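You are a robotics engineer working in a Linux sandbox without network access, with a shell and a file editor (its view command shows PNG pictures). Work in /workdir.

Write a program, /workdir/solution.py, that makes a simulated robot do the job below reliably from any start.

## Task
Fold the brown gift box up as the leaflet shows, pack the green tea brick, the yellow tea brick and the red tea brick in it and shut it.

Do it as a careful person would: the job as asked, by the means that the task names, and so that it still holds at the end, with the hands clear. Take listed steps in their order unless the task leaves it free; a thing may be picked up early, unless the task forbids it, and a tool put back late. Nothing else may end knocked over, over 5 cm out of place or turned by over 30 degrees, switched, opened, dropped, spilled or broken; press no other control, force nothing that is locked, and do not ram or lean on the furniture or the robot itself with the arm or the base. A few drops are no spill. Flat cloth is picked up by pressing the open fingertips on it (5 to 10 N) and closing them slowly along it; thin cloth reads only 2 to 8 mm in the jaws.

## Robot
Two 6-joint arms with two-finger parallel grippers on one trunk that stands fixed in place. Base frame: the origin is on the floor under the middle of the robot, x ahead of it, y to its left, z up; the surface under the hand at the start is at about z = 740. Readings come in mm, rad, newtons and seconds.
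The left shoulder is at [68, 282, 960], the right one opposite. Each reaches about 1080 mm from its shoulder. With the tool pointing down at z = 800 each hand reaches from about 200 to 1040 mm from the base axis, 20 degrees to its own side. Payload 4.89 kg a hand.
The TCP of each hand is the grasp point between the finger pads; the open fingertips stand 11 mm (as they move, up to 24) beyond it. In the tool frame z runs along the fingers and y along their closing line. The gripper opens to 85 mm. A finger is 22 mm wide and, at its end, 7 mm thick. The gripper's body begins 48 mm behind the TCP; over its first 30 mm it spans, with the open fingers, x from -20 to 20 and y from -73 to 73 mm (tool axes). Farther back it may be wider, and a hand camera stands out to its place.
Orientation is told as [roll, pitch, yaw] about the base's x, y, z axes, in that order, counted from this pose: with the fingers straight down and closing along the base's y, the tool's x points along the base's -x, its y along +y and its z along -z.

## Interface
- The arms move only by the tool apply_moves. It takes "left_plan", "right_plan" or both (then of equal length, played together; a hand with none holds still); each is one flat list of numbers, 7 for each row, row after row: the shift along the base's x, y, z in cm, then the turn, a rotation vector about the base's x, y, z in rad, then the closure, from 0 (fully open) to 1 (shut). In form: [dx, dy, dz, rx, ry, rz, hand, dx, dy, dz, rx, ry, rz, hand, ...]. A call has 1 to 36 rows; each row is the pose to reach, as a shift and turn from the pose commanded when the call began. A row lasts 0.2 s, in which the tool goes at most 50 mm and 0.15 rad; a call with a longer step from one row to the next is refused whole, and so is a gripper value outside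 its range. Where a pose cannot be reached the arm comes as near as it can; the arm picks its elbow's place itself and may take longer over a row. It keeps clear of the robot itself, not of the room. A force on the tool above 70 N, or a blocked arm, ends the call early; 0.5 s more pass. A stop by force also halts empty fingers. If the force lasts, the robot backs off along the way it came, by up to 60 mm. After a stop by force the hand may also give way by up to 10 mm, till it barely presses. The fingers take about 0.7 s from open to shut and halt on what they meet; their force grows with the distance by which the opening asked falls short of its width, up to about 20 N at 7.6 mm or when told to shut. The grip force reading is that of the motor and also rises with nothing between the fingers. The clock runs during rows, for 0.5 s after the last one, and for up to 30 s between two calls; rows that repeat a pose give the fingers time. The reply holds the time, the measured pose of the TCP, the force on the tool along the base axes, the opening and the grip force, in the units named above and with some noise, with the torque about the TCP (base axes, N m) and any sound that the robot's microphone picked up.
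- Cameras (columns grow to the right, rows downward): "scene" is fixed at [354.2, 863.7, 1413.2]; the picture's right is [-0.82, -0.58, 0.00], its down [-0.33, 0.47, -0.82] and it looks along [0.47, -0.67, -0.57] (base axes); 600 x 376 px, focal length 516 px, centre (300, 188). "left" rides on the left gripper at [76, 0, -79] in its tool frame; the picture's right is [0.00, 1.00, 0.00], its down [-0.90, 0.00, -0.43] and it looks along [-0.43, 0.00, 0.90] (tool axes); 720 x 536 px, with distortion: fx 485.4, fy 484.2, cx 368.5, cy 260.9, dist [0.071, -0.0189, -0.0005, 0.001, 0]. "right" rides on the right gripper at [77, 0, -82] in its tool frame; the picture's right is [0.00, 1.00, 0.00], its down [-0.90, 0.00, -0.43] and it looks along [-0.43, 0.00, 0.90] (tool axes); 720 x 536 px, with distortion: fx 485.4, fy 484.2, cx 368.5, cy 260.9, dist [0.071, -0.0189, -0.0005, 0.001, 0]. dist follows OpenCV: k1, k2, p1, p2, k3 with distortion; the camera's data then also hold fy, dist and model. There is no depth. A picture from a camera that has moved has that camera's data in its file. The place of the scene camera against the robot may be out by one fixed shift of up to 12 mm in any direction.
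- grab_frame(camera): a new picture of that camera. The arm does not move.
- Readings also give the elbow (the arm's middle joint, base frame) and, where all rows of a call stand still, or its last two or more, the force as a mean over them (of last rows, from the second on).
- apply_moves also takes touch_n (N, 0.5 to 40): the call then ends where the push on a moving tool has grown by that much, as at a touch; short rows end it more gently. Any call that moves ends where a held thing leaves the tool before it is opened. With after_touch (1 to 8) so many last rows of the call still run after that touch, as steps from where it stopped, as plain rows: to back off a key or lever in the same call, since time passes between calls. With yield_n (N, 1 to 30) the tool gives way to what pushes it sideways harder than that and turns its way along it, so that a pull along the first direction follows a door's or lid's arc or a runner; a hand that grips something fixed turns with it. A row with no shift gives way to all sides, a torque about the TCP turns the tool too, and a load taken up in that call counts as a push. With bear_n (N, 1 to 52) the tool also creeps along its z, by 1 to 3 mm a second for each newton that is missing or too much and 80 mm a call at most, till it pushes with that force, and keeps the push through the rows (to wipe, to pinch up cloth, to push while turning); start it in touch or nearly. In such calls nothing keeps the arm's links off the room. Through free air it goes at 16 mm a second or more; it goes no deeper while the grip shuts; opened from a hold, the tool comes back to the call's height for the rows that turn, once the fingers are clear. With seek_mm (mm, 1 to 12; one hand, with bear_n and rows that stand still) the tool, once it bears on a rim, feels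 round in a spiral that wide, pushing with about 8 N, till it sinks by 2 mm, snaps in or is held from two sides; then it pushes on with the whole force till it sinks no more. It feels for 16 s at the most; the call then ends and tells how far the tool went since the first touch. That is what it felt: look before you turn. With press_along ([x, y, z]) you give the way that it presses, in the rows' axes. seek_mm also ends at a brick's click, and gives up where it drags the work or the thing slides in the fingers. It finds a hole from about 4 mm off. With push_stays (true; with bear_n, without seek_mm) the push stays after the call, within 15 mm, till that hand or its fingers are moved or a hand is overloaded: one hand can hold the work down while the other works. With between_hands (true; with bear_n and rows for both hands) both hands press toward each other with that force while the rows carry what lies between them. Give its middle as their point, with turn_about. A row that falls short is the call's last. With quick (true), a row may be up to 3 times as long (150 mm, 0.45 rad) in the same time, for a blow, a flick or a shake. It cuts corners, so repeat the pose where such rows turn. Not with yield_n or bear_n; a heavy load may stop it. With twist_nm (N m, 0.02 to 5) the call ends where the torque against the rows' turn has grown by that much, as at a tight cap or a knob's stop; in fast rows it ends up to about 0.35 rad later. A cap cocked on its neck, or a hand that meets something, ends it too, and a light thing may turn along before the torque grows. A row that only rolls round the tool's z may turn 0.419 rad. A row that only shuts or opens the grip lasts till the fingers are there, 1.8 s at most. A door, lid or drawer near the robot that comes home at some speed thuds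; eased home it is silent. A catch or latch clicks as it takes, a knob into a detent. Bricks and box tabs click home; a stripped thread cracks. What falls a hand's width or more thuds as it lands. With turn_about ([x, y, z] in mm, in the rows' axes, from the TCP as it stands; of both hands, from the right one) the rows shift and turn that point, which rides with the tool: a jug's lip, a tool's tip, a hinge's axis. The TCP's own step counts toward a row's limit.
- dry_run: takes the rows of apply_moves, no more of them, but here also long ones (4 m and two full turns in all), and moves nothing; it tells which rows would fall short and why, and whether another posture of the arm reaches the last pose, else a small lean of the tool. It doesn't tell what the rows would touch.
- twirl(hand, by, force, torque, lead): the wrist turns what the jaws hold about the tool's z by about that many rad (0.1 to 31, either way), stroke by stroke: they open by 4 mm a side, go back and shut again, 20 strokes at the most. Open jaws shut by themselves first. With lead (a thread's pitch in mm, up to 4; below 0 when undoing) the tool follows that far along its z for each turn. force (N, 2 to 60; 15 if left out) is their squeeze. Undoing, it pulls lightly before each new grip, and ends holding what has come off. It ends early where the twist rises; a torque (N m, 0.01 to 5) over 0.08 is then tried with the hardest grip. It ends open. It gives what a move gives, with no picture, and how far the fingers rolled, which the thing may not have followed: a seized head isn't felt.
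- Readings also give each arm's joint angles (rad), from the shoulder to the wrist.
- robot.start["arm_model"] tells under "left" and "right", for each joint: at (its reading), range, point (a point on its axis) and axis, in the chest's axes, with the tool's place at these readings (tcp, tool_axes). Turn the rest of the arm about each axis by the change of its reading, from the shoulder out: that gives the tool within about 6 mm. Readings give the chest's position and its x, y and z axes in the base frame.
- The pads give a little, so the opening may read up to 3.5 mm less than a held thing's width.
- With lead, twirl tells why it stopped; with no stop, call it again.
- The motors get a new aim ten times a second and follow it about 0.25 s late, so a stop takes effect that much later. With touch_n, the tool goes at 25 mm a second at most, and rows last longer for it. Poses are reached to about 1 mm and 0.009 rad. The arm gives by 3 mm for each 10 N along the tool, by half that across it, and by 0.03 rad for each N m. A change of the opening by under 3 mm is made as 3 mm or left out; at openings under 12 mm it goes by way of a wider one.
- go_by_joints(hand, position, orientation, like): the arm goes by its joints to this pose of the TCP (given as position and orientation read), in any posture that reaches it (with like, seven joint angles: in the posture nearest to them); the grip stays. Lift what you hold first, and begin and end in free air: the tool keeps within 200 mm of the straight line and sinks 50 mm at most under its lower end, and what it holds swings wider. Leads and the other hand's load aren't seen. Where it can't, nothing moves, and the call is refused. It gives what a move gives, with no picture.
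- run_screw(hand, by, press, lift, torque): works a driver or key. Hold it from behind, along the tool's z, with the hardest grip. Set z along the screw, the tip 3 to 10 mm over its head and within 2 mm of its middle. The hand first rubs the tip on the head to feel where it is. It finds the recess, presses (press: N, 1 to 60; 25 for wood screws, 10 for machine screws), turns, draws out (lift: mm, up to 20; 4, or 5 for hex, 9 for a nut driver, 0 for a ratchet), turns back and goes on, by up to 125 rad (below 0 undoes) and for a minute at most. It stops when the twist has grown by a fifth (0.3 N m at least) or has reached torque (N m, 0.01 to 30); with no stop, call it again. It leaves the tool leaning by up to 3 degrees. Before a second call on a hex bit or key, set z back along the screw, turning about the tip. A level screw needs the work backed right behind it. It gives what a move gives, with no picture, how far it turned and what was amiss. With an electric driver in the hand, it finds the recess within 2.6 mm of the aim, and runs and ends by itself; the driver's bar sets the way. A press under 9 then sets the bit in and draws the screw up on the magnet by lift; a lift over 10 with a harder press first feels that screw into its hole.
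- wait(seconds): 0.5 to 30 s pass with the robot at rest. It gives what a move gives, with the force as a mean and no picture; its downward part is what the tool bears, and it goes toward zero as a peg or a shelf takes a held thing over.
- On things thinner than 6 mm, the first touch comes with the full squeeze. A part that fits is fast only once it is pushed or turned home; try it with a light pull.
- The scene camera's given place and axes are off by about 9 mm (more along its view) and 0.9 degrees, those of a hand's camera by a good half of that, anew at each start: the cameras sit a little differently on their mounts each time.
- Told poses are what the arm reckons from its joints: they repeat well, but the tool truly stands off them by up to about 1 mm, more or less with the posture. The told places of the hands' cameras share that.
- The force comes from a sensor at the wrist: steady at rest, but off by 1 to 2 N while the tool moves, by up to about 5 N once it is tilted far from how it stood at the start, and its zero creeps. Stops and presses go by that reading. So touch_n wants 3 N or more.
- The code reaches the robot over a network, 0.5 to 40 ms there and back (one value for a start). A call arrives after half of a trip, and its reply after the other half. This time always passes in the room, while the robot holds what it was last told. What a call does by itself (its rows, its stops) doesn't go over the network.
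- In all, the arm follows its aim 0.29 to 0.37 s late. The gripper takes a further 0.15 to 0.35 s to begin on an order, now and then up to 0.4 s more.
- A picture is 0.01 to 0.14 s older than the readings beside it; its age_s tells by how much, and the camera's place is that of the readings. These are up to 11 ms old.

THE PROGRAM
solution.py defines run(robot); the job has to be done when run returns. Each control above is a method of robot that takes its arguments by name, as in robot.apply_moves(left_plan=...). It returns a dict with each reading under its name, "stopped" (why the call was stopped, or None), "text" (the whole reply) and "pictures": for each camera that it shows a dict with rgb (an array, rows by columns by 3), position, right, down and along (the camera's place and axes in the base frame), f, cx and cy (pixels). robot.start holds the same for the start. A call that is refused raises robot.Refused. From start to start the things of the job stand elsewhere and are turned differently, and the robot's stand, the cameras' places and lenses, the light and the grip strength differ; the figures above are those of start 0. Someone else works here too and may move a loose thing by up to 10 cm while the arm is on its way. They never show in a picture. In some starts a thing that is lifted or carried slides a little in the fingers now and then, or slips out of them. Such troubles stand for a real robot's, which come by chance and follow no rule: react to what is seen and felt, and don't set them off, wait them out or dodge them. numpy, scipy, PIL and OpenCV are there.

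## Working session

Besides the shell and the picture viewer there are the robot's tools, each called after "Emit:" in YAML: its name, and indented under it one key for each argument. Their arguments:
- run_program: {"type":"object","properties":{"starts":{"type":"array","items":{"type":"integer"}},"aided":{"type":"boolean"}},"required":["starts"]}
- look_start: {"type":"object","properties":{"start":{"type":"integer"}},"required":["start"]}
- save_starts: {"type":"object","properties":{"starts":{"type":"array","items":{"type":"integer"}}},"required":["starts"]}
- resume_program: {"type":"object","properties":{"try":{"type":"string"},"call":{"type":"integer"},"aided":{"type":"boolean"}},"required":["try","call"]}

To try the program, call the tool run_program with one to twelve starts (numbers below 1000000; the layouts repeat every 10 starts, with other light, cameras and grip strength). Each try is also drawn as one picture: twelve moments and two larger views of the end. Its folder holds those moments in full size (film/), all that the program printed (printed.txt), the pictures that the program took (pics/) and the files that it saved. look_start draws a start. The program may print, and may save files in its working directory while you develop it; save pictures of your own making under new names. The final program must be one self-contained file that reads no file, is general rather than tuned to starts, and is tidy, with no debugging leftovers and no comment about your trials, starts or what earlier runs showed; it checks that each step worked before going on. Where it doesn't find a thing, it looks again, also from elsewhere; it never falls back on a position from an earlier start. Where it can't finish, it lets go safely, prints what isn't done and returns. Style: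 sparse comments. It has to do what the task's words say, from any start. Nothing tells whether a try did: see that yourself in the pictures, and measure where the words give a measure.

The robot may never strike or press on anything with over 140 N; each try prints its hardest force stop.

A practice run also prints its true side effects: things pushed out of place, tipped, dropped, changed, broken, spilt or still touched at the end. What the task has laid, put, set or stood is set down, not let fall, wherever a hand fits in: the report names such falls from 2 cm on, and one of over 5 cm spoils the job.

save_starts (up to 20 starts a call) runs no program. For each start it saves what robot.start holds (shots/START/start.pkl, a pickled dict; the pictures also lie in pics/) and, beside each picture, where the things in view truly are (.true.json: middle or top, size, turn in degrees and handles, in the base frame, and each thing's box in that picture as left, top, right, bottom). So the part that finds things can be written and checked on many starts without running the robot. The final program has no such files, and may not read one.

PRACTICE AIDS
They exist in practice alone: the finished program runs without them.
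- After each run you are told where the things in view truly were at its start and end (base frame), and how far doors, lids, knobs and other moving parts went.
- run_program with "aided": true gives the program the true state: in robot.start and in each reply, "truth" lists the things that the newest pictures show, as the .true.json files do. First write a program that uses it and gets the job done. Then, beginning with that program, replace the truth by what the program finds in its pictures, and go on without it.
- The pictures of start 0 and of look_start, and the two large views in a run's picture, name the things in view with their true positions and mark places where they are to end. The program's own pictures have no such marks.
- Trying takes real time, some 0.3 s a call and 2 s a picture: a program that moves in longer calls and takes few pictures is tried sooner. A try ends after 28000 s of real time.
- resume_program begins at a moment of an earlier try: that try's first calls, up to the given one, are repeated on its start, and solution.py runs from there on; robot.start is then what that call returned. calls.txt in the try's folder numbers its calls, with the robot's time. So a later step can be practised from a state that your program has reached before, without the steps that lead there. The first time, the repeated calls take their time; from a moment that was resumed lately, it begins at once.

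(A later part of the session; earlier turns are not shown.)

Emit:
resume_program:
  try: "014_start5"
  call: 9
  aided: true

```text
start 5: the program ran to its end; ended at 211 s after 37 calls; force stops 0; side effects: gift box is still touched; picture: runs/015_start5/film.png
truly, at the start (base frame, mm): brown gift box middle [783.0, 4.0, 741.0], turned -89.0 degrees; tea brick middle [670.0, -258.0, 749.0], turned 114.0 degrees; brown gift box inside top [785.0, 4.0, 743.0], turned -89.0 degrees; tea brick middle [838.0, -243.0, 749.0], turned 85.0 degrees; tea brick middle [839.0, 238.0, 749.0], turned -21.0 degrees; brown gift box left front ear middle [692.0, 111.0, 741.0], turned to -0.0 degrees (shut 90.0, open 0.0); brown gift box left side middle [781.0, 113.0, 741.0], turned to 0.0 degrees (shut 90.0, open 0.0); brown gift box right front ear middle [696.0, -107.0, 741.0], turned to -0.0 degrees (shut 90.0, open 0.0); brown gift box right side middle [785.0, -105.0, 741.0], turned to 0.0 degrees (shut 90.0, open 0.0); brown gift box inner wall middle [645.0, 1.0, 741.0], turned to 0.0 degrees (shut 90.0, open 0.0); brown gift box wall top middle [670.0, 2.0, 741.0], turned to -0.0 degrees (shut 90.0, open 0.0); brown gift box front wall middle [696.0, 2.0, 741.0], turned to -0.0 degrees (shut 90.0, open 0.0); brown gift box left back ear middle [867.0, 114.0, 741.0], turned to 0.0 degrees (shut 90.0, open 0.0); brown gift box right back ear middle [871.0, -103.0, 741.0], turned to 0.0 degrees (shut 90.0, open 0.0)
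truly, at the end (base frame, mm): brown gift box middle [606.0, 1.0, 741.0], turned -90.0 degrees; tea brick middle [670.0, -258.0, 749.0], turned 114.0 degrees; brown gift box inside top [608.0, 1.0, 743.0], turned -90.0 degrees; tea brick middle [838.0, -243.0, 749.0], turned 85.0 degrees; tea brick middle [839.0, 238.0, 749.0], turned -21.0 degrees; brown gift box right front ear middle [518.0, -93.0, 764.0], turned to -14.4 degrees (shut 90.0, open 0.0); brown gift box right side middle [606.0, -86.0, 764.0], turned to 87.8 degrees (shut 90.0, open 0.0); brown gift box back wall middle [693.0, 1.0, 741.0], turned to 0.0 degrees (shut 90.0, open 0.0); brown gift box left side middle [607.0, 110.0, 741.0], turned to 0.0 degrees (shut 90.0, open 0.0); brown gift box front wall middle [520.0, 1.0, 741.0], turned to -0.1 degrees (shut 90.0, open 0.0); brown gift box left back ear middle [693.0, 110.0, 742.0], turned to 0.2 degrees (shut 90.0, open 0.0); brown gift box wall top middle [494.0, 1.0, 741.0], turned to -0.0 degrees (shut 90.0, open 0.0); brown gift box right back ear middle [691.0, -93.0, 764.0], turned to -14.4 degrees (shut 90.0, open 0.0); brown gift box left front ear middle [517.0, 110.0, 742.0], turned to 0.0 degrees (shut 90.0, open 0.0); brown gift box inner wall middle [468.0, 1.0, 741.0], turned to -0.0 degrees (shut 90.0, open 0.0); brown gift box lid middle [775.0, 0.0, 741.0], turned to -0.0 degrees (shut 90.0, open 0.0)
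truly, parts that move: brown gift box left front ear turns from 90 (shut) to 0 (open) degrees: -0 at the start, -0 to 0.1 on the way, 0 at the end; brown gift box left side turns from 90 (shut) to 0 (open) degrees: 0 at the start, 0 to 0 on the way, 0 at the end; brown gift box right front ear turns from 90 (shut) to 0 (open) degrees: -0 at the start, -31.5 to 0.1 on the way, -14.4 at the end; brown gift box right side turns from 90 (shut) to 0 (open) degrees: 0 at the start, 0 to 147.7 on the way, 87.8 at the end; brown gift box inner wall turns from 90 (shut) to 0 (open) degrees: 0 at the start, 0 to 0 on the way, -0 at the end; brown gift box wall top turns from 90 (shut) to 0 (open) degrees: -0 at the start, -0 to -0 on the way, -0 at the end; brown gift box front wall turns from 90 (shut) to 0 (open) degrees: -0 at the start, -0.1 to -0 on the way, -0.1 at the end; brown gift box left back ear turns from 90 (shut) to 0 (open) degrees: 0 at the start, 0 to 0.3 on the way, 0.2 at the end
```

```bash
cd /workdir; cat $(ls -d runs/* | tail -1)/log.txt | sed 's/l:.*r:/r:/'
```

```text
[4]  r:[168.7 -44.9  54.3] F[ 0.1  0.3 -0.9] w0.0  box [-0.2  0.2  1. ] -90.0 0 
under [122.  -45.1 -20.2] [ 0.3 -0.5 -0.5] [-0.2  0.2  1. ] 
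a=95 [ 87.1 -44.9  38.1] [ 3.4 -0.5 -2.3] [-0.2  0.2  1. ] RS=90
   back [120.3 -44.8   3. ] [ 0.4 -0.1 -0.8] [-0.2  0.2  1. ] RS=45
a=95 [ 86.7 -44.7  37.2] [ 3.5 -1.6 -1.2] [-0.2  1.2  1. ] RS=91
   back [121.2 -44.7   3.4] [ 0.6  0.3 -0.7] [-0.2  1.2  1. ] RS=48
a=95 [ 86.9 -44.7  37.1] [ 3.8 -0.2 -1.6] [-0.2  1.2  1. ] RS=91
   back [120.3 -45.    2.8] [ 0.2 -0.2 -1. ] [-0.2  1.2  1. ] RS=50
a=95 [ 87.2 -44.9  37.1] [ 3.1 -0.6 -1.7] [-0.2  1.2  1. ] RS=90
wait [ 87.2 -45.   37. ] [ 2.7 -0.3 -1.3] [-0.2  1.2  1. ] RS=90
   back [120.6 -45.2   3. ] [ 0.2 -0.2 -0.4] [-0.2  1.2  1. ] RS=52
a=125 [ 69.9 -44.9  33.4] [ 3.1 -0.9  1.4] [-0.2  1.2  1. ] RS=118
   back [120.8 -45.1   3. ] [ 1.   0.1 -0.7] [-0.2  1.2  1. ] RS=60
a=125 [ 69.7 -44.9  33.4] [2.4 1.1 1.3] [-0.2  1.2  1. ] RS=118
wait [ 69.6 -45.1  33.3] [ 1.7 -0.2  1.5] [-0.2  1.2  1. ] RS=118
   back [120.7 -45.2   2.7] [ 0.6  0.2 -0.2] [-0.2  1.2  1. ] RS=70
a=140 [ 62.7 -44.7  27.4] [ 1.9 -1.   1. ] [-0.2  1.2  1. ] RS=134
   back [120.9 -44.7   3.3] [ 0.3  0.1 -0.6] [-0.2  1.2  1. ] RS=74
a=150 [ 59.9 -44.7  24.8] [4.9 0.7 5.7] [-0.2  1.2  1. ] RBE=-9 RFE=-9 RS=139
   back [120.3 -45.2   3.4] [ 0.8 -0.5 -1.1] [-0.2  1.2  1. ] RBE=-1 RFE=-1 RS=78
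a=160 [ 57.8 -44.8  22.4] [ 8.7 -2.3 12.5] [-0.2  1.2  1. ] RBE=-21 RFE=-21 RS=144
   back [120.8 -44.7   2.7] [ 0.4 -0.2 -0.3] [-0.2  1.2  1. ] RBE=-7 RFE=-7 RS=81
a=170 [ 56.9 -44.6  21.8] [11.3 -4.5 25.9] [-1.2  1.2  1. ] RBE=-27 RFE=-27 RS=146
   back [120.3 -45.1   2.8] [ 0.4 -0.4 -0.6] [-1.2  2.2  1. ] RBE=-10 RFE=-10 RS=84
a=170 [ 56.9 -44.8  21.4] [12.2 -6.4 26.2] [-1.2  2.2  1. ] RBE=-28 RFE=-28 RS=147
wait [ 55.6 -43.9  21.6] [ 8.8 -4.9 25.4] [-2.2  2.2  1. ] RBE=-28 RFE=-28 RS=147
   back [121.  -44.8   3. ] [ 0.4 -0.3 -0.3] [-2.2  2.2  1. ] RBE=-13 RFE=-13 RS=88
a=180 [ 56.3 -44.6  20.8] [12.1 -9.8 38.7] [-2.2  2.2  1. ] RBE=-31 RFE=-32 RS=148
   back [120.5 -45.1   2.5] [-0.2 -0.3 -0.6] [-2.2  2.2  1. ] RBE=-14 RFE=-14 RS=88
wait [120.6 -45.1   2.6] [-0.  -0.3 -0.4] [-1.2  1.2  1. ] RBE=-14 RFE=-14 RS=88
wait [120.6 -45.1   2.6] [-0.3 -0.4 -0.4] [-1.2  1.2  1. ] RBE=-14 RFE=-14 RS=88
```

```bash
cd /workdir; cat > lib2.py <<'E'
import numpy as np, cv2, pickle
from scipy.spatial.transform import Rotation as Rot
np.set_printoptions(precision=1,suppress=True,linewidth=200)
DOWN=np.diag([-1.,1,-1])
HANDS=('left','right')
HAND={1:'left',-1:'right'}
def turn(v): return Rot.from_rotvec(v,degrees=True).as_matrix()
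def unit(a): return np.array([np.cos(np.radians(a)),np.sin(np.radians(a))])
def reach(w): return float(np.interp(w,[0,17,34,51,68,85],[24,24.3,23.3,21.2,17.4,11.2]))
def axes(q): return turn([-q[4],q[3],0])@turn([0,0,q[5]])@DOWN
def tcp(q): return q[:3]-axes(q)[:,2]*reach(q[6])
def measured(r,h,w=None,near=0):
    R=Rot.from_euler('xyz',r[h+'_orientation']).as_matrix()
    up=R[:,2]; n=np.hypot(*up[:2]); lean=up[:2]/max(n,1e-9)*np.degrees(np.arctan2(n,up[2]))
    S=turn([-lean[1],lean[0],0]).T@R
    spin=np.degrees(np.arctan2(S[1,0],S[0,0])); spin=near+(spin-near+180)%360-180
    w=min(r[h+'_grip_width'],85) if w is None else w
    return np.r_[np.array(r[h+'_position'])-up*reach(w),lean,spin,w]
LOG=open('log.txt','w')
def log(*a): print(*a,file=LOG,flush=True)
class Rig:
    """pose = fingertip xyz, lean x, lean y, spin, opening"""
    def __init__(s,robot):
        s.r=robot; s.last=robot.start
        s.q={h:measured(s.last,h) for h in HANDS}
        s.T={}; s.fresh=[]; s.note(s.last); s.n=0; s.hist=[]
    def note(s,r):
        if r.get('truth'):
            s.fresh=[]; s.bricks=[t for t in r['truth'] if t['name']=='tea brick']
        for t in r.get('truth') or []:
            k=t['name'].replace('brown gift box','').strip()
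            if k!='tea brick': s.T[k]=t; s.fresh.append(k)
    def move(s,W,step=40,deg=7,hold=1,**kw):
        W={h:[np.asarray(q,float) for q in (w if isinstance(w,list) else [w])] for h,w in W.items()}
        rows=[]; cur={h:s.q[h] for h in W}
        for i in range(max(map(len,W.values()))):
            nxt={h:w[min(i,len(w)-1)] for h,w in W.items()}
            m=1
            for h in W:
                d=nxt[h]-cur[h]; a=np.linalg.norm(d[3:5])+abs(d[5])
                m=max(m,np.linalg.norm(d[:3])/step,a/deg,(np.linalg.norm(d[:3])+a*.45+abs(d[6])*.4)/48,abs(d[6])/min(25,2*step))
            m=int(np.ceil(m))
            rows+=[{h:cur[h]+(nxt[h]-cur[h])*j/m for h in W} for j in range(1,m+1)]
            cur=nxt
        rows+=[cur]*hold
        for a in range(0,len(rows),36):
            part=rows[a:a+36]
            plans={h+'_plan':[float(x) for r in part for x in [*(tcp(r[h])-tcp(s.q[h]))/10,*Rot.from_matrix(axes(r[h])@axes(s.q[h]).T).as_rotvec(),np.clip(1-r[h][6]/85,0,1)]] for h in W}
            s.last=s.r.apply_moves(**plans,**kw); s.note(s.last); s.n+=1
            s.q.update(part[-1])
            extra=[l for l in s.last['text'].split('\n') if ':' not in l[:34] or l.startswith(('sound','heard'))]
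            extra=[l for l in extra if 'joints allow' not in l and not l.startswith('stopped')]
            if extra: log('   TEXT',extra)
            if s.last['stopped']:
                log('   STOP',s.last['stopped'][:150])
                for h in W: s.q[h]=measured(s.last,h,s.q[h][6],s.q[h][5])
                return False
        return True
    def wait(s,t):
        s.last=s.r.wait(seconds=t); s.note(s.last); s.n+=1
    def look(s,cam):
        r=s.r.grab_frame(camera=cam); s.note(r); s.n+=1
        return r['pictures'][cam]
    def frame(s):
        b=s.T['']; s.c=np.array([b['centre'][0],b['centre'][1],740.]); s.yaw=b['yaw']+90
        K={'front wall':(-64,0),'back wall':(64,0),'left side':(0,86.5),'right side':(0,-86.5)}
        A=[(0,0)];B=[b['centre'][:2]]
        for k,v in K.items():
            if k in s.fresh: A.append(v);B.append(s.T[k]['pivot'][:2])
        if len(A)>3:
            A=np.array(A,float);B=np.array(B,float); a=A-A.mean(0); c=B-B.mean(0)
            y=np.degrees(np.arctan2((a[:,0]*c[:,1]-a[:,1]*c[:,0]).sum(),(a*c).sum()))
            s.yaw+=np.clip((y-s.yaw+180)%360-180,-.5,.5)
            s.c[:2]=B.mean(0)-turn([0,0,s.yaw])[:2,:2]@A.mean(0)
        s.Q=turn([0,0,s.yaw])
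    def at(s,p,lean=(0,0),spin=0,w=0,off=(0,0,0)):
        q=np.r_[s.c+s.Q@np.array(p,float),s.Q[:2,:2]@np.array(lean,float),spin+s.yaw,w]
        q[:3]-=axes(q)@np.array(off,float)
        return q
    def up(s,h,z):
        q=s.q[h].copy(); q[2]=740+z; return q
    def ang(s):
        return ' '.join(f"{''.join(w[0] for w in k.split()).upper() if k!='lid' else 'LID'}={t['now']:.0f}{'' if k in s.fresh else '?'}" for k,t in sorted(s.T.items()) if 'now' in t and abs(t['now'])>0.5)
    def show(s,tag='',hands=HANDS):
        L=s.last; b=s.T['']
        o=f"[{s.n}] {tag} "
        for h in hands:
            q=measured(L,h)
            o+=f"{h[0]}:{np.round(s.Q.T@(q[:3]-s.c)).astype(int)} F{s.Q.T@np.array(L[h+'_force'])} "+(f"w{q[6]:.1f} " if q[6]>0 else '')
        log(o,'box',np.round(s.Q.T@(np.array(b['centre'])-s.c)).astype(int),f"{b['yaw']+90:.0f}",b.get('tilt') or '',s.ang())
        s.hist.append((f'{s.n} {tag}',{h:measured(L,h) for h in HANDS},dict(s.T),s.c.copy(),s.yaw,list(s.bricks)))
        pickle.dump(s.hist,open('hist.pkl','wb'))
E
cat > view.py <<'E'
import sys,pickle,glob,numpy as np,cv2
from scipy.spatial.transform import Rotation as Rot
def turn(v): return Rot.from_rotvec(v,degrees=True).as_matrix()
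DOWN=np.diag([-1.,1,-1])
def axes(q): return turn([-q[4],q[3],0])@turn([0,0,q[5]])@DOWN
def mir(P): return [(x,-y) for x,y in P]
def sym(P): return P+mir(P)[::-1]
PAN={'':(None,None,None,sym([(-64,86.5),(64,86.5)])),
'front wall':('',(-64,0),(0,1),sym([(-109,87.5),(-64,86)])),
'wall top':('front wall',(-109,0),(0,1),sym([(-115.4,84),(-109,84)])),
'inner wall':('wall top',(-115.4,0),(0,1),sym([(-157.5,30),(-160.6,32),(-160.6,63),(-157.5,65),(-157.5,81),(-115.4,84)])),
'back wall':('',(64,0),(0,-1),sym([(64,86.5),(109,86.5)])),
'lid':('back wall',(109,0),(0,-1),sym([(109,82.6),(228,82.6)])),
'lid flap':('lid',(228,0),(0,-1),sym([(228,77),(264.4,66)]))}
for n,s in(('left',1),('right',-1)):
    f=lambda P:[(x,s*y) for x,y in P]
    PAN[n+' side']=('',(0,s*86.5),(s,0),f([(-61,86.5),(-61,131.5),(61,131.5),(61,86.5)]))
    PAN[n+' front ear']=(n+' side',(-60.7,0),(0,1),f([(-60.7,89.5),(-117,89.5),(-117,120),(-98,130),(-60.7,130)]))
    PAN[n+' back ear']=(n+' side',(60.7,0),(0,-1),f([(60.7,89.5),(112,89.5),(112,120),(93,130),(60.7,130)]))
    PAN[n+' lid wing']=('lid',(0,s*82.6),(s,0),f([(114,82.6),(118,94),(130,105),(143,113),(155,119),(206,119),(221,82.6)]))
def panels(T):
    b=T['']; 
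    R=turn([0,0,b['yaw']+90])
    if b.get('tilt') and 'back wall' in T and 'front wall' in T:
        d=np.array(T['back wall']['pivot'])-T['front wall']['pivot']; R=R@turn([0,-np.degrees(np.arctan2(d[2],np.hypot(d[0],d[1]))),0])
    F={'':(R,np.array(b['centre'],float))}; out=[]
    for k,(par,p,ax,poly) in PAN.items():
        if par is not None:
            A=turn(np.r_[ax,0]*T.get(k,{}).get('now',0)); p=np.r_[p,0]; R,t=F[par]; F[k]=(R@A,t+R@(p-A@p))
        R,t=F[k]; out.append(np.c_[poly,np.zeros(len(poly))]@R.T+t)
    return out
def box(x,y,z): return np.array([(a,b,c) for a in x for b in y for c in z],float)
def hand(q):
    w=q[6]/2; rc=np.interp(q[6],[0,17,34,51,68,85],[24,24.3,23.3,21.2,17.4,11.2]); P=[]
    for s in(1,-1):
        P.append(box((-11,11),(s*w,s*(w+6.5)),(0,-37.5)))
        P.append(np.r_[box((-7,7),(s*(w+6),s*(w+12.5)),(-6,-37)),box((-7,7),(s*(w+20),s*(w+32)),(-43,-55)),box((-7,7),(s*(w+1),),(-50,))])
        P.append(np.r_[box((-14,14),(s*(w+1),s*(w+14)),(-40,)),box((-19,19),(s*6,s*19),(-rc-80,))])
        P.append(np.r_[box((-9,9),(s*(w+20),s*(w+32)),(-46,)),box((-9,9),(s*(48+w*.25),s*(60+w*.25)),(-rc-85,))])
    P.append(box((-20,20),(-38,38),(-rc-48,-rc-100)));P.append(box((-38,38),(-38,38),(-rc-95,-rc-230)))
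    P.append(box((62,95),(-15,15),(-rc-82,-rc-112)));P.append(box((-55,-30),(-15,15),(-rc-82,-rc-118)))
    R=axes(q); return [p@R.T+q[:3] for p in P]
def draw(st,views=('side','front','top'),S=1.0):
    tag,qs,T,c,yaw,br=st; Q=turn([0,0,yaw]); ims=[]
    items=[((p-c)@Q,(60,110,160),0) for p in panels(T)]
    for h,col in(('left',(200,80,0)),('right',(0,0,200))): items+=[((p-c)@Q,col,1) for p in hand(qs[h])]
    for t in br: items.append(((box((-28,28),(-20,20),(-9,9))@turn([0,0,t['yaw']]).T+t['centre']-c)@Q,(0,150,0),1))
    for v in views:
        W,H=int(420*S),int(300*S)
        im=np.full((H,W,3),255,np.uint8)
        f={'side':lambda p:np.c_[p[:,0]+170,260-p[:,2]],'front':lambda p:np.c_[210-p[:,1],260-p[:,2]],'top':lambda p:np.c_[p[:,0]+170,150-p[:,1]]}[v]
        if v!='top': cv2.line(im,(0,int(260*S)),(W,int(260*S)),(150,200,150))
        for p,col,hull in items:
            u=(f(p)*S*16).astype(np.int32)
            if hull: u=cv2.convexHull(u)
            cv2.polylines(im,[u],True,col,1 if hull else 2,cv2.LINE_AA,4)
        cv2.putText(im,tag if v==views[0] else v,(4,16),0,.5,(0,0,0),1); cv2.rectangle(im,(0,0),(W-1,H-1),(0,0,0)); ims.append(im)
    return np.hstack(ims)
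if __name__=='__main__':
    d=sorted(glob.glob('runs/*'))[-1]; H=pickle.load(open(d+'/hist.pkl','rb'))
    views=tuple(sys.argv[1].split(',')); ns=sys.argv[2:]
    sel=[h for h in H if not ns or h[0].split()[0] in ns]
    ims=[draw(h,views) for h in sel]; n=max(1,4//len(views))
    ims+=[ims[0]*0]*(-len(ims)%n)
    cv2.imwrite('my/v.png',np.vstack([np.hstack(ims[i:i+n]) for i in range(0,len(ims),n)]))
E
cat > steps.py <<'E'
def hold(b,s,p,lean=25):
    h=HAND[s]; P=lambda z:b.at([*p,z],(0,s*lean),-s*90)
    b.move({h:[b.up(h,max(90,b.q[h][2]-740)),P(90),P(15)]})
    b.move({h:P(-4)},step=6)
def clear(b,*hs):
    b.move({h:b.up(h,max(90,b.q[h][2]-740)) for h in hs})
def fold_side(b,s):
    h=HAND[s]
    P=lambda y,z:b.at([-45,s*y,z],(0,s*35),-s*90,off=(-11,0,0))
    def arc(a,r=34):
        u=unit(a); return P(86.5+r*u[0]+1.4*u[1],1.4+r*u[1]-1.4*u[0])
    b.move({h:[b.up(h,max(90,b.q[h][2]-740)),P(150,90)]})
    hold(b,-s,(5,-s*10))
    b.move({h:[P(150,20)]}); b.move({h:P(150,-18)},touch_n=8); b.move({h:P(122,-18)})
    b.move({h:[arc(a) for a in np.linspace(-30,140,24)]}); b.show('side over',[h])
    b.wait(20); b.show('held',[h])
    b.move({h:[arc(a) for a in np.linspace(140,50,8)]+[P(130,40),P(130,90)]}); b.show('side',[h])
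def fold_ear(b,s,e,top=155,t=10):
    h=HAND[s]
    def P(a,z,r=40):
        u=unit(a); n=np.array([u[1],-u[0]])
        x,y=r*u+12*n
        return b.at([e*(60.7+x),s*(89-y),z],(0,s*8),-s*90+0*a)
    b.move({h:[b.up(h,70),P(-25,70),P(-25,14)]})
    prev=-25
    for a in (20,60,100,130,top):
        b.move({h:[P(x,14) for x in np.arange(prev,a+.1,5)]}); b.show(f'ear {a}',[h]); prev=a
    b.wait(t)
    b.move({h:[P(x,14) for x in np.linspace(top,60,10)]+[P(60,70)]}); b.show('ear',[h])
E
cat > e1.py <<'E'
def run(robot):
    b=Rig(robot); b.frame()
    b.move({'left':b.at([0,300,250]),'right':b.at([0,-350,250])}); b.look('scene'); b.frame(); log(b.fresh)
    for s in (-1,1):
        fold_side(b,s); clear(b,*HANDS); b.frame()
    for s in (1,-1):
        hold(b,-s,(0,-s*25),20)
        for e in (-1,1): fold_ear(b,s,e)
        clear(b,*HANDS); b.frame()
    b.move({'left':b.at([0,300,250]),'right':b.at([0,-350,250])}); b.show('end')
E
cat > r.sh <<'E'
cd /workdir; D=$(ls -d runs/* | tail -1); echo $D; cat $D/log.txt; tail -5 $D/printed.txt
E
cat lib2.py steps.py e1.py > solution.py
```

```text
(no output)
```

Emit:
resume_program:
  try: "014_start5"
  call: 9
  aided: true

```text
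start 5: the program ran to its end; ended at 234 s after 61 calls; force stops 0; side effects: none; picture: runs/016_start5/film.png
truly, at the start (base frame, mm): brown gift box middle [783.0, 4.0, 741.0], turned -89.0 degrees; tea brick middle [670.0, -258.0, 749.0], turned 114.0 degrees; brown gift box inside top [785.0, 4.0, 743.0], turned -89.0 degrees; tea brick middle [838.0, -243.0, 749.0], turned 85.0 degrees; tea brick middle [839.0, 238.0, 749.0], turned -21.0 degrees; brown gift box left front ear middle [692.0, 111.0, 741.0], turned to -0.0 degrees (shut 90.0, open 0.0); brown gift box left side middle [781.0, 113.0, 741.0], turned to 0.0 degrees (shut 90.0, open 0.0); brown gift box right front ear middle [696.0, -107.0, 741.0], turned to -0.0 degrees (shut 90.0, open 0.0); brown gift box right side middle [785.0, -105.0, 741.0], turned to 0.0 degrees (shut 90.0, open 0.0); brown gift box inner wall middle [645.0, 1.0, 741.0], turned to 0.0 degrees (shut 90.0, open 0.0); brown gift box wall top middle [670.0, 2.0, 741.0], turned to -0.0 degrees (shut 90.0, open 0.0); brown gift box front wall middle [696.0, 2.0, 741.0], turned to -0.0 degrees (shut 90.0, open 0.0); brown gift box left back ear middle [867.0, 114.0, 741.0], turned to 0.0 degrees (shut 90.0, open 0.0); brown gift box right back ear middle [871.0, -103.0, 741.0], turned to 0.0 degrees (shut 90.0, open 0.0)
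truly, at the end (base frame, mm): brown gift box middle [610.0, 0.0, 741.0], turned -90.0 degrees; tea brick middle [670.0, -258.0, 749.0], turned 114.0 degrees; brown gift box inside top [611.0, 0.0, 743.0], turned -90.0 degrees; tea brick middle [838.0, -243.0, 749.0], turned 85.0 degrees; tea brick middle [839.0, 238.0, 749.0], turned -21.0 degrees; brown gift box left side middle [610.0, 92.0, 763.0], turned to 74.9 degrees (shut 90.0, open 0.0); brown gift box left back ear middle [669.0, 68.0, 770.0], turned to 93.6 degrees (shut 90.0, open 0.0); brown gift box left front ear middle [551.0, 65.0, 771.0], turned to 94.0 degrees (shut 90.0, open 0.0); brown gift box right side middle [610.0, -92.0, 763.0], turned to 75.7 degrees (shut 90.0, open 0.0); brown gift box right back ear middle [669.0, -68.0, 769.0], turned to 93.7 degrees (shut 90.0, open 0.0); brown gift box left lid wing middle [781.0, 99.0, 742.0], turned to 0.0 degrees (shut 90.0, open 0.0); brown gift box right front ear middle [551.0, -65.0, 770.0], turned to 93.2 degrees (shut 90.0, open 0.0); brown gift box right lid wing middle [781.0, -99.0, 742.0], turned to 0.0 degrees (shut 90.0, open 0.0); brown gift box back wall middle [696.0, 0.0, 742.0], turned to 0.0 degrees (shut 90.0, open 0.0); brown gift box front wall middle [523.0, 0.0, 741.0], turned to -0.1 degrees (shut 90.0, open 0.0); brown gift box wall top middle [497.0, 0.0, 741.0], turned to -0.0 degrees (shut 90.0, open 0.0)
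truly, parts that move: brown gift box left front ear turns from 90 (shut) to 0 (open) degrees: -0 at the start, -2.6 to 157.9 on the way, 94 at the end; brown gift box left side turns from 90 (shut) to 0 (open) degrees: 0 at the start, 0 to 135.6 on the way, 74.9 at the end; brown gift box right front ear turns from 90 (shut) to 0 (open) degrees: -0 at the start, -0 to 93.2 on the way, 93.2 at the end; brown gift box right side turns from 90 (shut) to 0 (open) degrees: 0 at the start, 0 to 136.1 on the way, 75.7 at the end; brown gift box inner wall turns from 90 (shut) to 0 (open) degrees: 0 at the start, 0 to 0 on the way, -0 at the end; brown gift box wall top turns from 90 (shut) to 0 (open) degrees: -0 at the start, -0 to -0 on the way, -0 at the end; brown gift box front wall turns from 90 (shut) to 0 (open) degrees: -0 at the start, -0.1 to -0 on the way, -0.1 at the end; brown gift box left back ear turns from 90 (shut) to 0 (open) degrees: 0 at the start, -2.6 to 156.8 on the way, 93.6 at the end
```

```bash
sh /workdir/r.sh
```

```text
runs/016_start5
['', 'inside', 'left side', 'left back ear', 'left front ear', 'right side', 'right back ear', 'left lid wing', 'right lid wing', 'back wall', 'front wall', 'wall top', 'inner wall', 'lid']
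[9] side over r:[-45 -71  20] F[-0.  -5.5  2.3]  box [1 0 1] 0  RBE=-3 RS=136
[10] held r:[-45 -71  20] F[ 0.5 -3.5  2.4]  box [1 0 1] 0  RBE=-4 RS=136
[11] side r:[ -46 -139   84] F[-0.2 -0.9 -1.1]  box [2 0 1] 0  RBE=-1 RS=81
[19] side over l:[-45  71  20] F[-0.5  2.6  4.4]  box [1 0 1] 0  LBE=-2 LFE=-2 LS=135 RBE=-1 RS=81
[20] held l:[-44  71  20] F[1.5 0.9 4.3]  box [2 0 1] 0  LBE=-3 LFE=-3 LS=136 RBE=-1 RS=81
[21] side l:[-45 139  84] F[ 1.  -0.9 -0.8]  box [2 0 1] 0  LBE=-1 LFE=-1 LS=81 RBE=-1 RS=81
[26] ear 20 l:[-102   87   14] F[ 0.   0.8 -0.1]  box [0 0 1] 0  LBE=-1 LFE=20 LS=83 RBE=-1 RS=81
[27] ear 60 l:[-91  61  14] F[-1.  -0.3 -0.3]  box [0 0 1] 0  LBE=-1 LFE=63 LS=88 RBE=-1 RS=81
[28] ear 100 l:[-65  48  14] F[-1.4 -0.4 -0.4]  box [1 0 1] 0  LBE=-1 LFE=108 LS=88 RBE=-1 RS=81
[29] ear 130 l:[-44  50  14] F[-0.7 -0.8 -0.1]  box [1 0 1] 0  LBE=-1 LFE=134 LS=80 RBE=-1 RS=81
[30] ear 155 l:[-29  62  14] F[ 0.1 -1.7  0. ]  box [1 0 1] 0  LBE=-1 LFE=158 LS=75 RBE=-1 RS=81
[32] ear l:[-91  61  70] F[-0.1 -0.3 -0.4]  box [1 0 1] 0  LBE=-1 LFE=94 LS=75 RBE=-1 RS=81
[34] ear 20 l:[102  87  14] F[-0.1  0.8  0.2]  box [1 0 1] 0  LBE=22 LFE=94 LS=83 RBE=-1 RS=81
[35] ear 60 l:[91 60 14] F[ 1.2  0.1 -0.1]  box [1 0 1] 0  LBE=65 LFE=94 LS=88 RBE=-1 RS=81
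[36] ear 100 l:[66 48 14] F[ 1.1 -0.3  0.3]  box [1 0 1] 0  LBE=109 LFE=94 LS=88 RBE=-1 RS=81
[37] ear 130 l:[44 51 14] F[ 0.6 -1.4  0.1]  box [1 0 1] 0  LBE=135 LFE=94 LS=79 RBE=-1 RS=81
[38] ear 155 l:[30 61 15] F[ 0.3 -1.7 -0.4]  box [1 0 1] 0  LBE=157 LFE=94 LS=75 RBE=-1 RS=81
[40] ear l:[91 60 70] F[-0.5 -0.7 -0.2]  box [1 0 1] 0  LBE=94 LFE=94 LS=75 RBE=-1 RS=81
[45] ear 20 r:[-103  -87   14] F[ 0.2 -0.6  0. ]  box [ 0 -1  1] 0  LBE=94 LFE=94 LS=75 RBE=-1 RS=82
[46] ear 60 r:[-92 -61  14] F[-1.3 -0.5  0.6]  box [ 0 -1  1] 0  LBE=94 LFE=94 LS=75 RBE=-1 RS=86
[47] ear 100 r:[-66 -48  14] F[-1.   0.2  0. ]  box [ 1 -1  1] 0  LBE=94 LFE=94 LS=75 RBE=-1 RS=88
[48] ear 130 r:[-45 -51  14] F[-0.4 -0.1  0.9]  box [ 1 -1  1] 0  LBE=94 LFE=94 LS=75 RBE=-1 RS=80
[49] ear 155 r:[-30 -61  15] F[0.3 1.2 0.3]  box [ 1 -1  1] 0  LBE=94 LFE=94 LS=75 RBE=-1 RS=75
[51] ear r:[-91 -61  70] F[0.2 0.3 0.1]  box [ 1 -1  1] 0  LBE=94 LFE=94 LS=75 RBE=-1 RS=75
[53] ear 20 r:[102 -87  14] F[ 0.2 -1.3 -0.2]  box [ 1 -1  1] 0  LBE=94 LFE=94 LS=75 RBE=23 RS=83
[54] ear 60 r:[ 91 -60  14] F[ 0.8 -0.2 -0.1]  box [ 1 -1  1] 0  LBE=94 LFE=94 LS=75 RBE=66 RS=87
[55] ear 100 r:[ 65 -47  14] F[ 0.7 -0.   0.1]  box [ 1 -1  1] 0  LBE=94 LFE=94 LS=75 RBE=110 RS=87
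[56] ear 130 r:[ 44 -50  14] F[0.6 0.2 0.4]  box [ 1 -1  1] 0  LBE=94 LFE=94 LS=75 RBE=136 RS=80
[57] ear 155 r:[ 30 -61  15] F[ 0.6  0.6 -0.2]  box [ 1 -1  1] 0  LBE=94 LFE=94 LS=75 RBE=157 RS=76
[59] ear r:[ 91 -60  70] F[ 0.1  0.4 -0.1]  box [ 1 -1  1] 0  LBE=94 LFE=94 LS=75 RBE=94 RS=76
[61] end l:[  0 300 250] F[-0.6 -0.5 -0.4] r:[   0 -350  250] F[0.  0.4 0. ]  box [0 0 1] 0  LBE=94 LFE=94 LS=75 RBE=94 RS=76
```

```bash
cd /workdir && ls && cat lib2.py && cat steps.py && cat e1.py && cat r.sh && ls runs | tail -5 && tail -5 runs/016_start5/calls.txt
```

```text
e1.py
head.py
lib0.py
lib1.py
lib2.py
my
pics
r.sh
runs
shots
solution.py
start0
steps.py
view.py
vis0.py
import numpy as np, cv2, pickle
from scipy.spatial.transform import Rotation as Rot
np.set_printoptions(precision=1,suppress=True,linewidth=200)
DOWN=np.diag([-1.,1,-1])
HANDS=('left','right')
HAND={1:'left',-1:'right'}
def turn(v): return Rot.from_rotvec(v,degrees=True).as_matrix()
def unit(a): return np.array([np.cos(np.radians(a)),np.sin(np.radians(a))])
def reach(w): return float(np.interp(w,[0,17,34,51,68,85],[24,24.3,23.3,21.2,17.4,11.2]))
def axes(q): return turn([-q[4],q[3],0])@turn([0,0,q[5]])@DOWN
def tcp(q): return q[:3]-axes(q)[:,2]*reach(q[6])
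def measured(r,h,w=None,near=0):
    R=Rot.from_euler('xyz',r[h+'_orientation']).as_matrix()
    up=R[:,2]; n=np.hypot(*up[:2]); lean=up[:2]/max(n,1e-9)*np.degrees(np.arctan2(n,up[2]))
    S=turn([-lean[1],lean[0],0]).T@R
    spin=np.degrees(np.arctan2(S[1,0],S[0,0])); spin=near+(spin-near+180)%360-180
    w=min(r[h+'_grip_width'],85) if w is None else w
    return np.r_[np.array(r[h+'_position'])-up*reach(w),lean,spin,w]
LOG=open('log.txt','w')
def log(*a): print(*a,file=LOG,flush=True)
class Rig:
    """pose = fingertip xyz, lean x, lean y, spin, opening"""
    def __init__(s,robot):
        s.r=robot; s.last=robot.start
        s.q={h:measured(s.last,h) for h in HANDS}
        s.T={}; s.fresh=[]; s.note(s.last); s.n=0; s.hist=[]
    def note(s,r):
        if r.get('truth'):
            s.fresh=[]; s.bricks=[t for t in r['truth'] if t['name']=='tea brick']
        for t in r.get('truth') or []:
            k=t['name'].replace('brown gift box','').strip()
            if k!='tea brick': s.T[k]=t; s.fresh.append(k)
    def move(s,W,step=40,deg=7,hold=1,**kw):
        W={h:[np.asarray(q,float) for q in (w if isinstance(w,list) else [w])] for h,w in W.items()}
        rows=[]; cur={h:s.q[h] for h in W}
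        for i in range(max(map(len,W.values()))):
            nxt={h:w[min(i,len(w)-1)] for h,w in W.items()}
            m=1
            for h in W:
                d=nxt[h]-cur[h]; a=np.linalg.norm(d[3:5])+abs(d[5])
                m=max(m,np.linalg.norm(d[:3])/step,a/deg,(np.linalg.norm(d[:3])+a*.45+abs(d[6])*.4)/48,abs(d[6])/min(25,2*step))
            m=int(np.ceil(m))
            rows+=[{h:cur[h]+(nxt[h]-cur[h])*j/m for h in W} for j in range(1,m+1)]
            cur=nxt
        rows+=[cur]*hold
        for a in range(0,len(rows),36):
            part=rows[a:a+36]
            plans={h+'_plan':[float(x) for r in part for x in [*(tcp(r[h])-tcp(s.q[h]))/10,*Rot.from_matrix(axes(r[h])@axes(s.q[h]).T).as_rotvec(),np.clip(1-r[h][6]/85,0,1)]] for h in W}
            s.last=s.r.apply_moves(**plans,**kw); s.note(s.last); s.n+=1
            s.q.update(part[-1])
            extra=[l for l in s.last['text'].split('\n') if ':' not in l[:34] or l.startswith(('sound','heard'))]
            extra=[l for l in extra if 'joints allow' not in l and not l.startswith('stopped')]
            if extra: log('   TEXT',extra)
            if s.last['stopped']:
                log('   STOP',s.last['stopped'][:150])
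                for h in W: s.q[h]=measured(s.last,h,s.q[h][6],s.q[h][5])
                return False
        return True
    def wait(s,t):
        s.last=s.r.wait(seconds=t); s.note(s.last); s.n+=1
    def look(s,cam):
        r=s.r.grab_frame(camera=cam); s.note(r); s.n+=1
        return r['pictures'][cam]
    def frame(s):
        b=s.T['']; s.c=np.array([b['centre'][0],b['centre'][1],740.]); s.yaw=b['yaw']+90
        K={'front wall':(-64,0),'back wall':(64,0),'left side':(0,86.5),'right side':(0,-86.5)}
        A=[(0,0)];B=[b['centre'][:2]]
        for k,v in K.items():
            if k in s.fresh: A.append(v);B.append(s.T[k]['pivot'][:2])
        if len(A)>3:
            A=np.array(A,float);B=np.array(B,float); a=A-A.mean(0); c=B-B.mean(0)
            y=np.degrees(np.arctan2((a[:,0]*c[:,1]-a[:,1]*c[:,0]).sum(),(a*c).sum()))
            s.yaw+=np.clip((y-s.yaw+180)%360-180,-.5,.5)
            s.c[:2]=B.mean(0)-turn([0,0,s.yaw])[:2,:2]@A.mean(0)
        s.Q=turn([0,0,s.yaw])
    def at(s,p,lean=(0,0),spin=0,w=0,off=(0,0,0)):
        q=np.r_[s.c+s.Q@np.array(p,float),s.Q[:2,:2]@np.array(lean,float),spin+s.yaw,w]
        q[:3]-=axes(q)@np.array(off,float)
        return q
    def up(s,h,z):
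        q=s.q[h].copy(); q[2]=740+z; return q
    def ang(s):
        return ' '.join(f"{''.join(w[0] for w in k.split()).upper() if k!='lid' else 'LID'}={t['now']:.0f}{'' if k in s.fresh else '?'}" for k,t in sorted(s.T.items()) if 'now' in t and abs(t['now'])>0.5)
    def show(s,tag='',hands=HANDS):
        L=s.last; b=s.T['']
        o=f"[{s.n}] {tag} "
        for h in hands:
            q=measured(L,h)
            o+=f"{h[0]}:{np.round(s.Q.T@(q[:3]-s.c)).astype(int)} F{s.Q.T@np.array(L[h+'_force'])} "+(f"w{q[6]:.1f} " if q[6]>0 else '')
        log(o,'box',np.round(s.Q.T@(np.array(b['centre'])-s.c)).astype(int),f"{b['yaw']+90:.0f}",b.get('tilt') or '',s.ang())
        s.hist.append((f'{s.n} {tag}',{h:measured(L,h) for h in HANDS},dict(s.T),s.c.copy(),s.yaw,list(s.bricks)))
        pickle.dump(s.hist,open('hist.pkl','wb'))
def hold(b,s,p,lean=25):
    h=HAND[s]; P=lambda z:b.at([*p,z],(0,s*lean),-s*90)
    b.move({h:[b.up(h,max(90,b.q[h][2]-740)),P(90),P(15)]})
    b.move({h:P(-4)},step=6)
def clear(b,*hs):
    b.move({h:b.up(h,max(90,b.q[h][2]-740)) for h in hs})
def fold_side(b,s):
    h=HAND[s]
    P=lambda y,z:b.at([-45,s*y,z],(0,s*35),-s*90,off=(-11,0,0))
    def arc(a,r=34):
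        u=unit(a); return P(86.5+r*u[0]+1.4*u[1],1.4+r*u[1]-1.4*u[0])
    b.move({h:[b.up(h,max(90,b.q[h][2]-740)),P(150,90)]})
    hold(b,-s,(5,-s*10))
    b.move({h:[P(150,20)]}); b.move({h:P(150,-18)},touch_n=8); b.move({h:P(122,-18)})
    b.move({h:[arc(a) for a in np.linspace(-30,140,24)]}); b.show('side over',[h])
    b.wait(20); b.show('held',[h])
    b.move({h:[arc(a) for a in np.linspace(140,50,8)]+[P(130,40),P(130,90)]}); b.show('side',[h])
def fold_ear(b,s,e,top=155,t=10):
    h=HAND[s]
    def P(a,z,r=40):
        u=unit(a); n=np.array([u[1],-u[0]])
        x,y=r*u+12*n
        return b.at([e*(60.7+x),s*(89-y),z],(0,s*8),-s*90+0*a)
    b.move({h:[b.up(h,70),P(-25,70),P(-25,14)]})
    prev=-25
    for a in (20,60,100,130,top):
        b.move({h:[P(x,14) for x in np.arange(prev,a+.1,5)]}); b.show(f'ear {a}',[h]); prev=a
    b.wait(t)
    b.move({h:[P(x,14) for x in np.linspace(top,60,10)]+[P(60,70)]}); b.show('ear',[h])
def run(robot):
    b=Rig(robot); b.frame()
    b.move({'left':b.at([0,300,250]),'right':b.at([0,-350,250])}); b.look('scene'); b.frame(); log(b.fresh)
    for s in (-1,1):
        fold_side(b,s); clear(b,*HANDS); b.frame()
    for s in (1,-1):
        hold(b,-s,(0,-s*25),20)
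        for e in (-1,1): fold_ear(b,s,e)
        clear(b,*HANDS); b.frame()
    b.move({'left':b.at([0,300,250]),'right':b.at([0,-350,250])}); b.show('end')
cd /workdir; D=$(ls -d runs/* | tail -1); echo $D; cat $D/log.txt; tail -5 $D/printed.txt
012_start5
013_start5
014_start5
015_start5
016_start5
66 215.3 s apply_moves
67 225.8 s wait
68 229.0 s apply_moves
69 230.4 s apply_moves
70 234.5 s apply_moves
```

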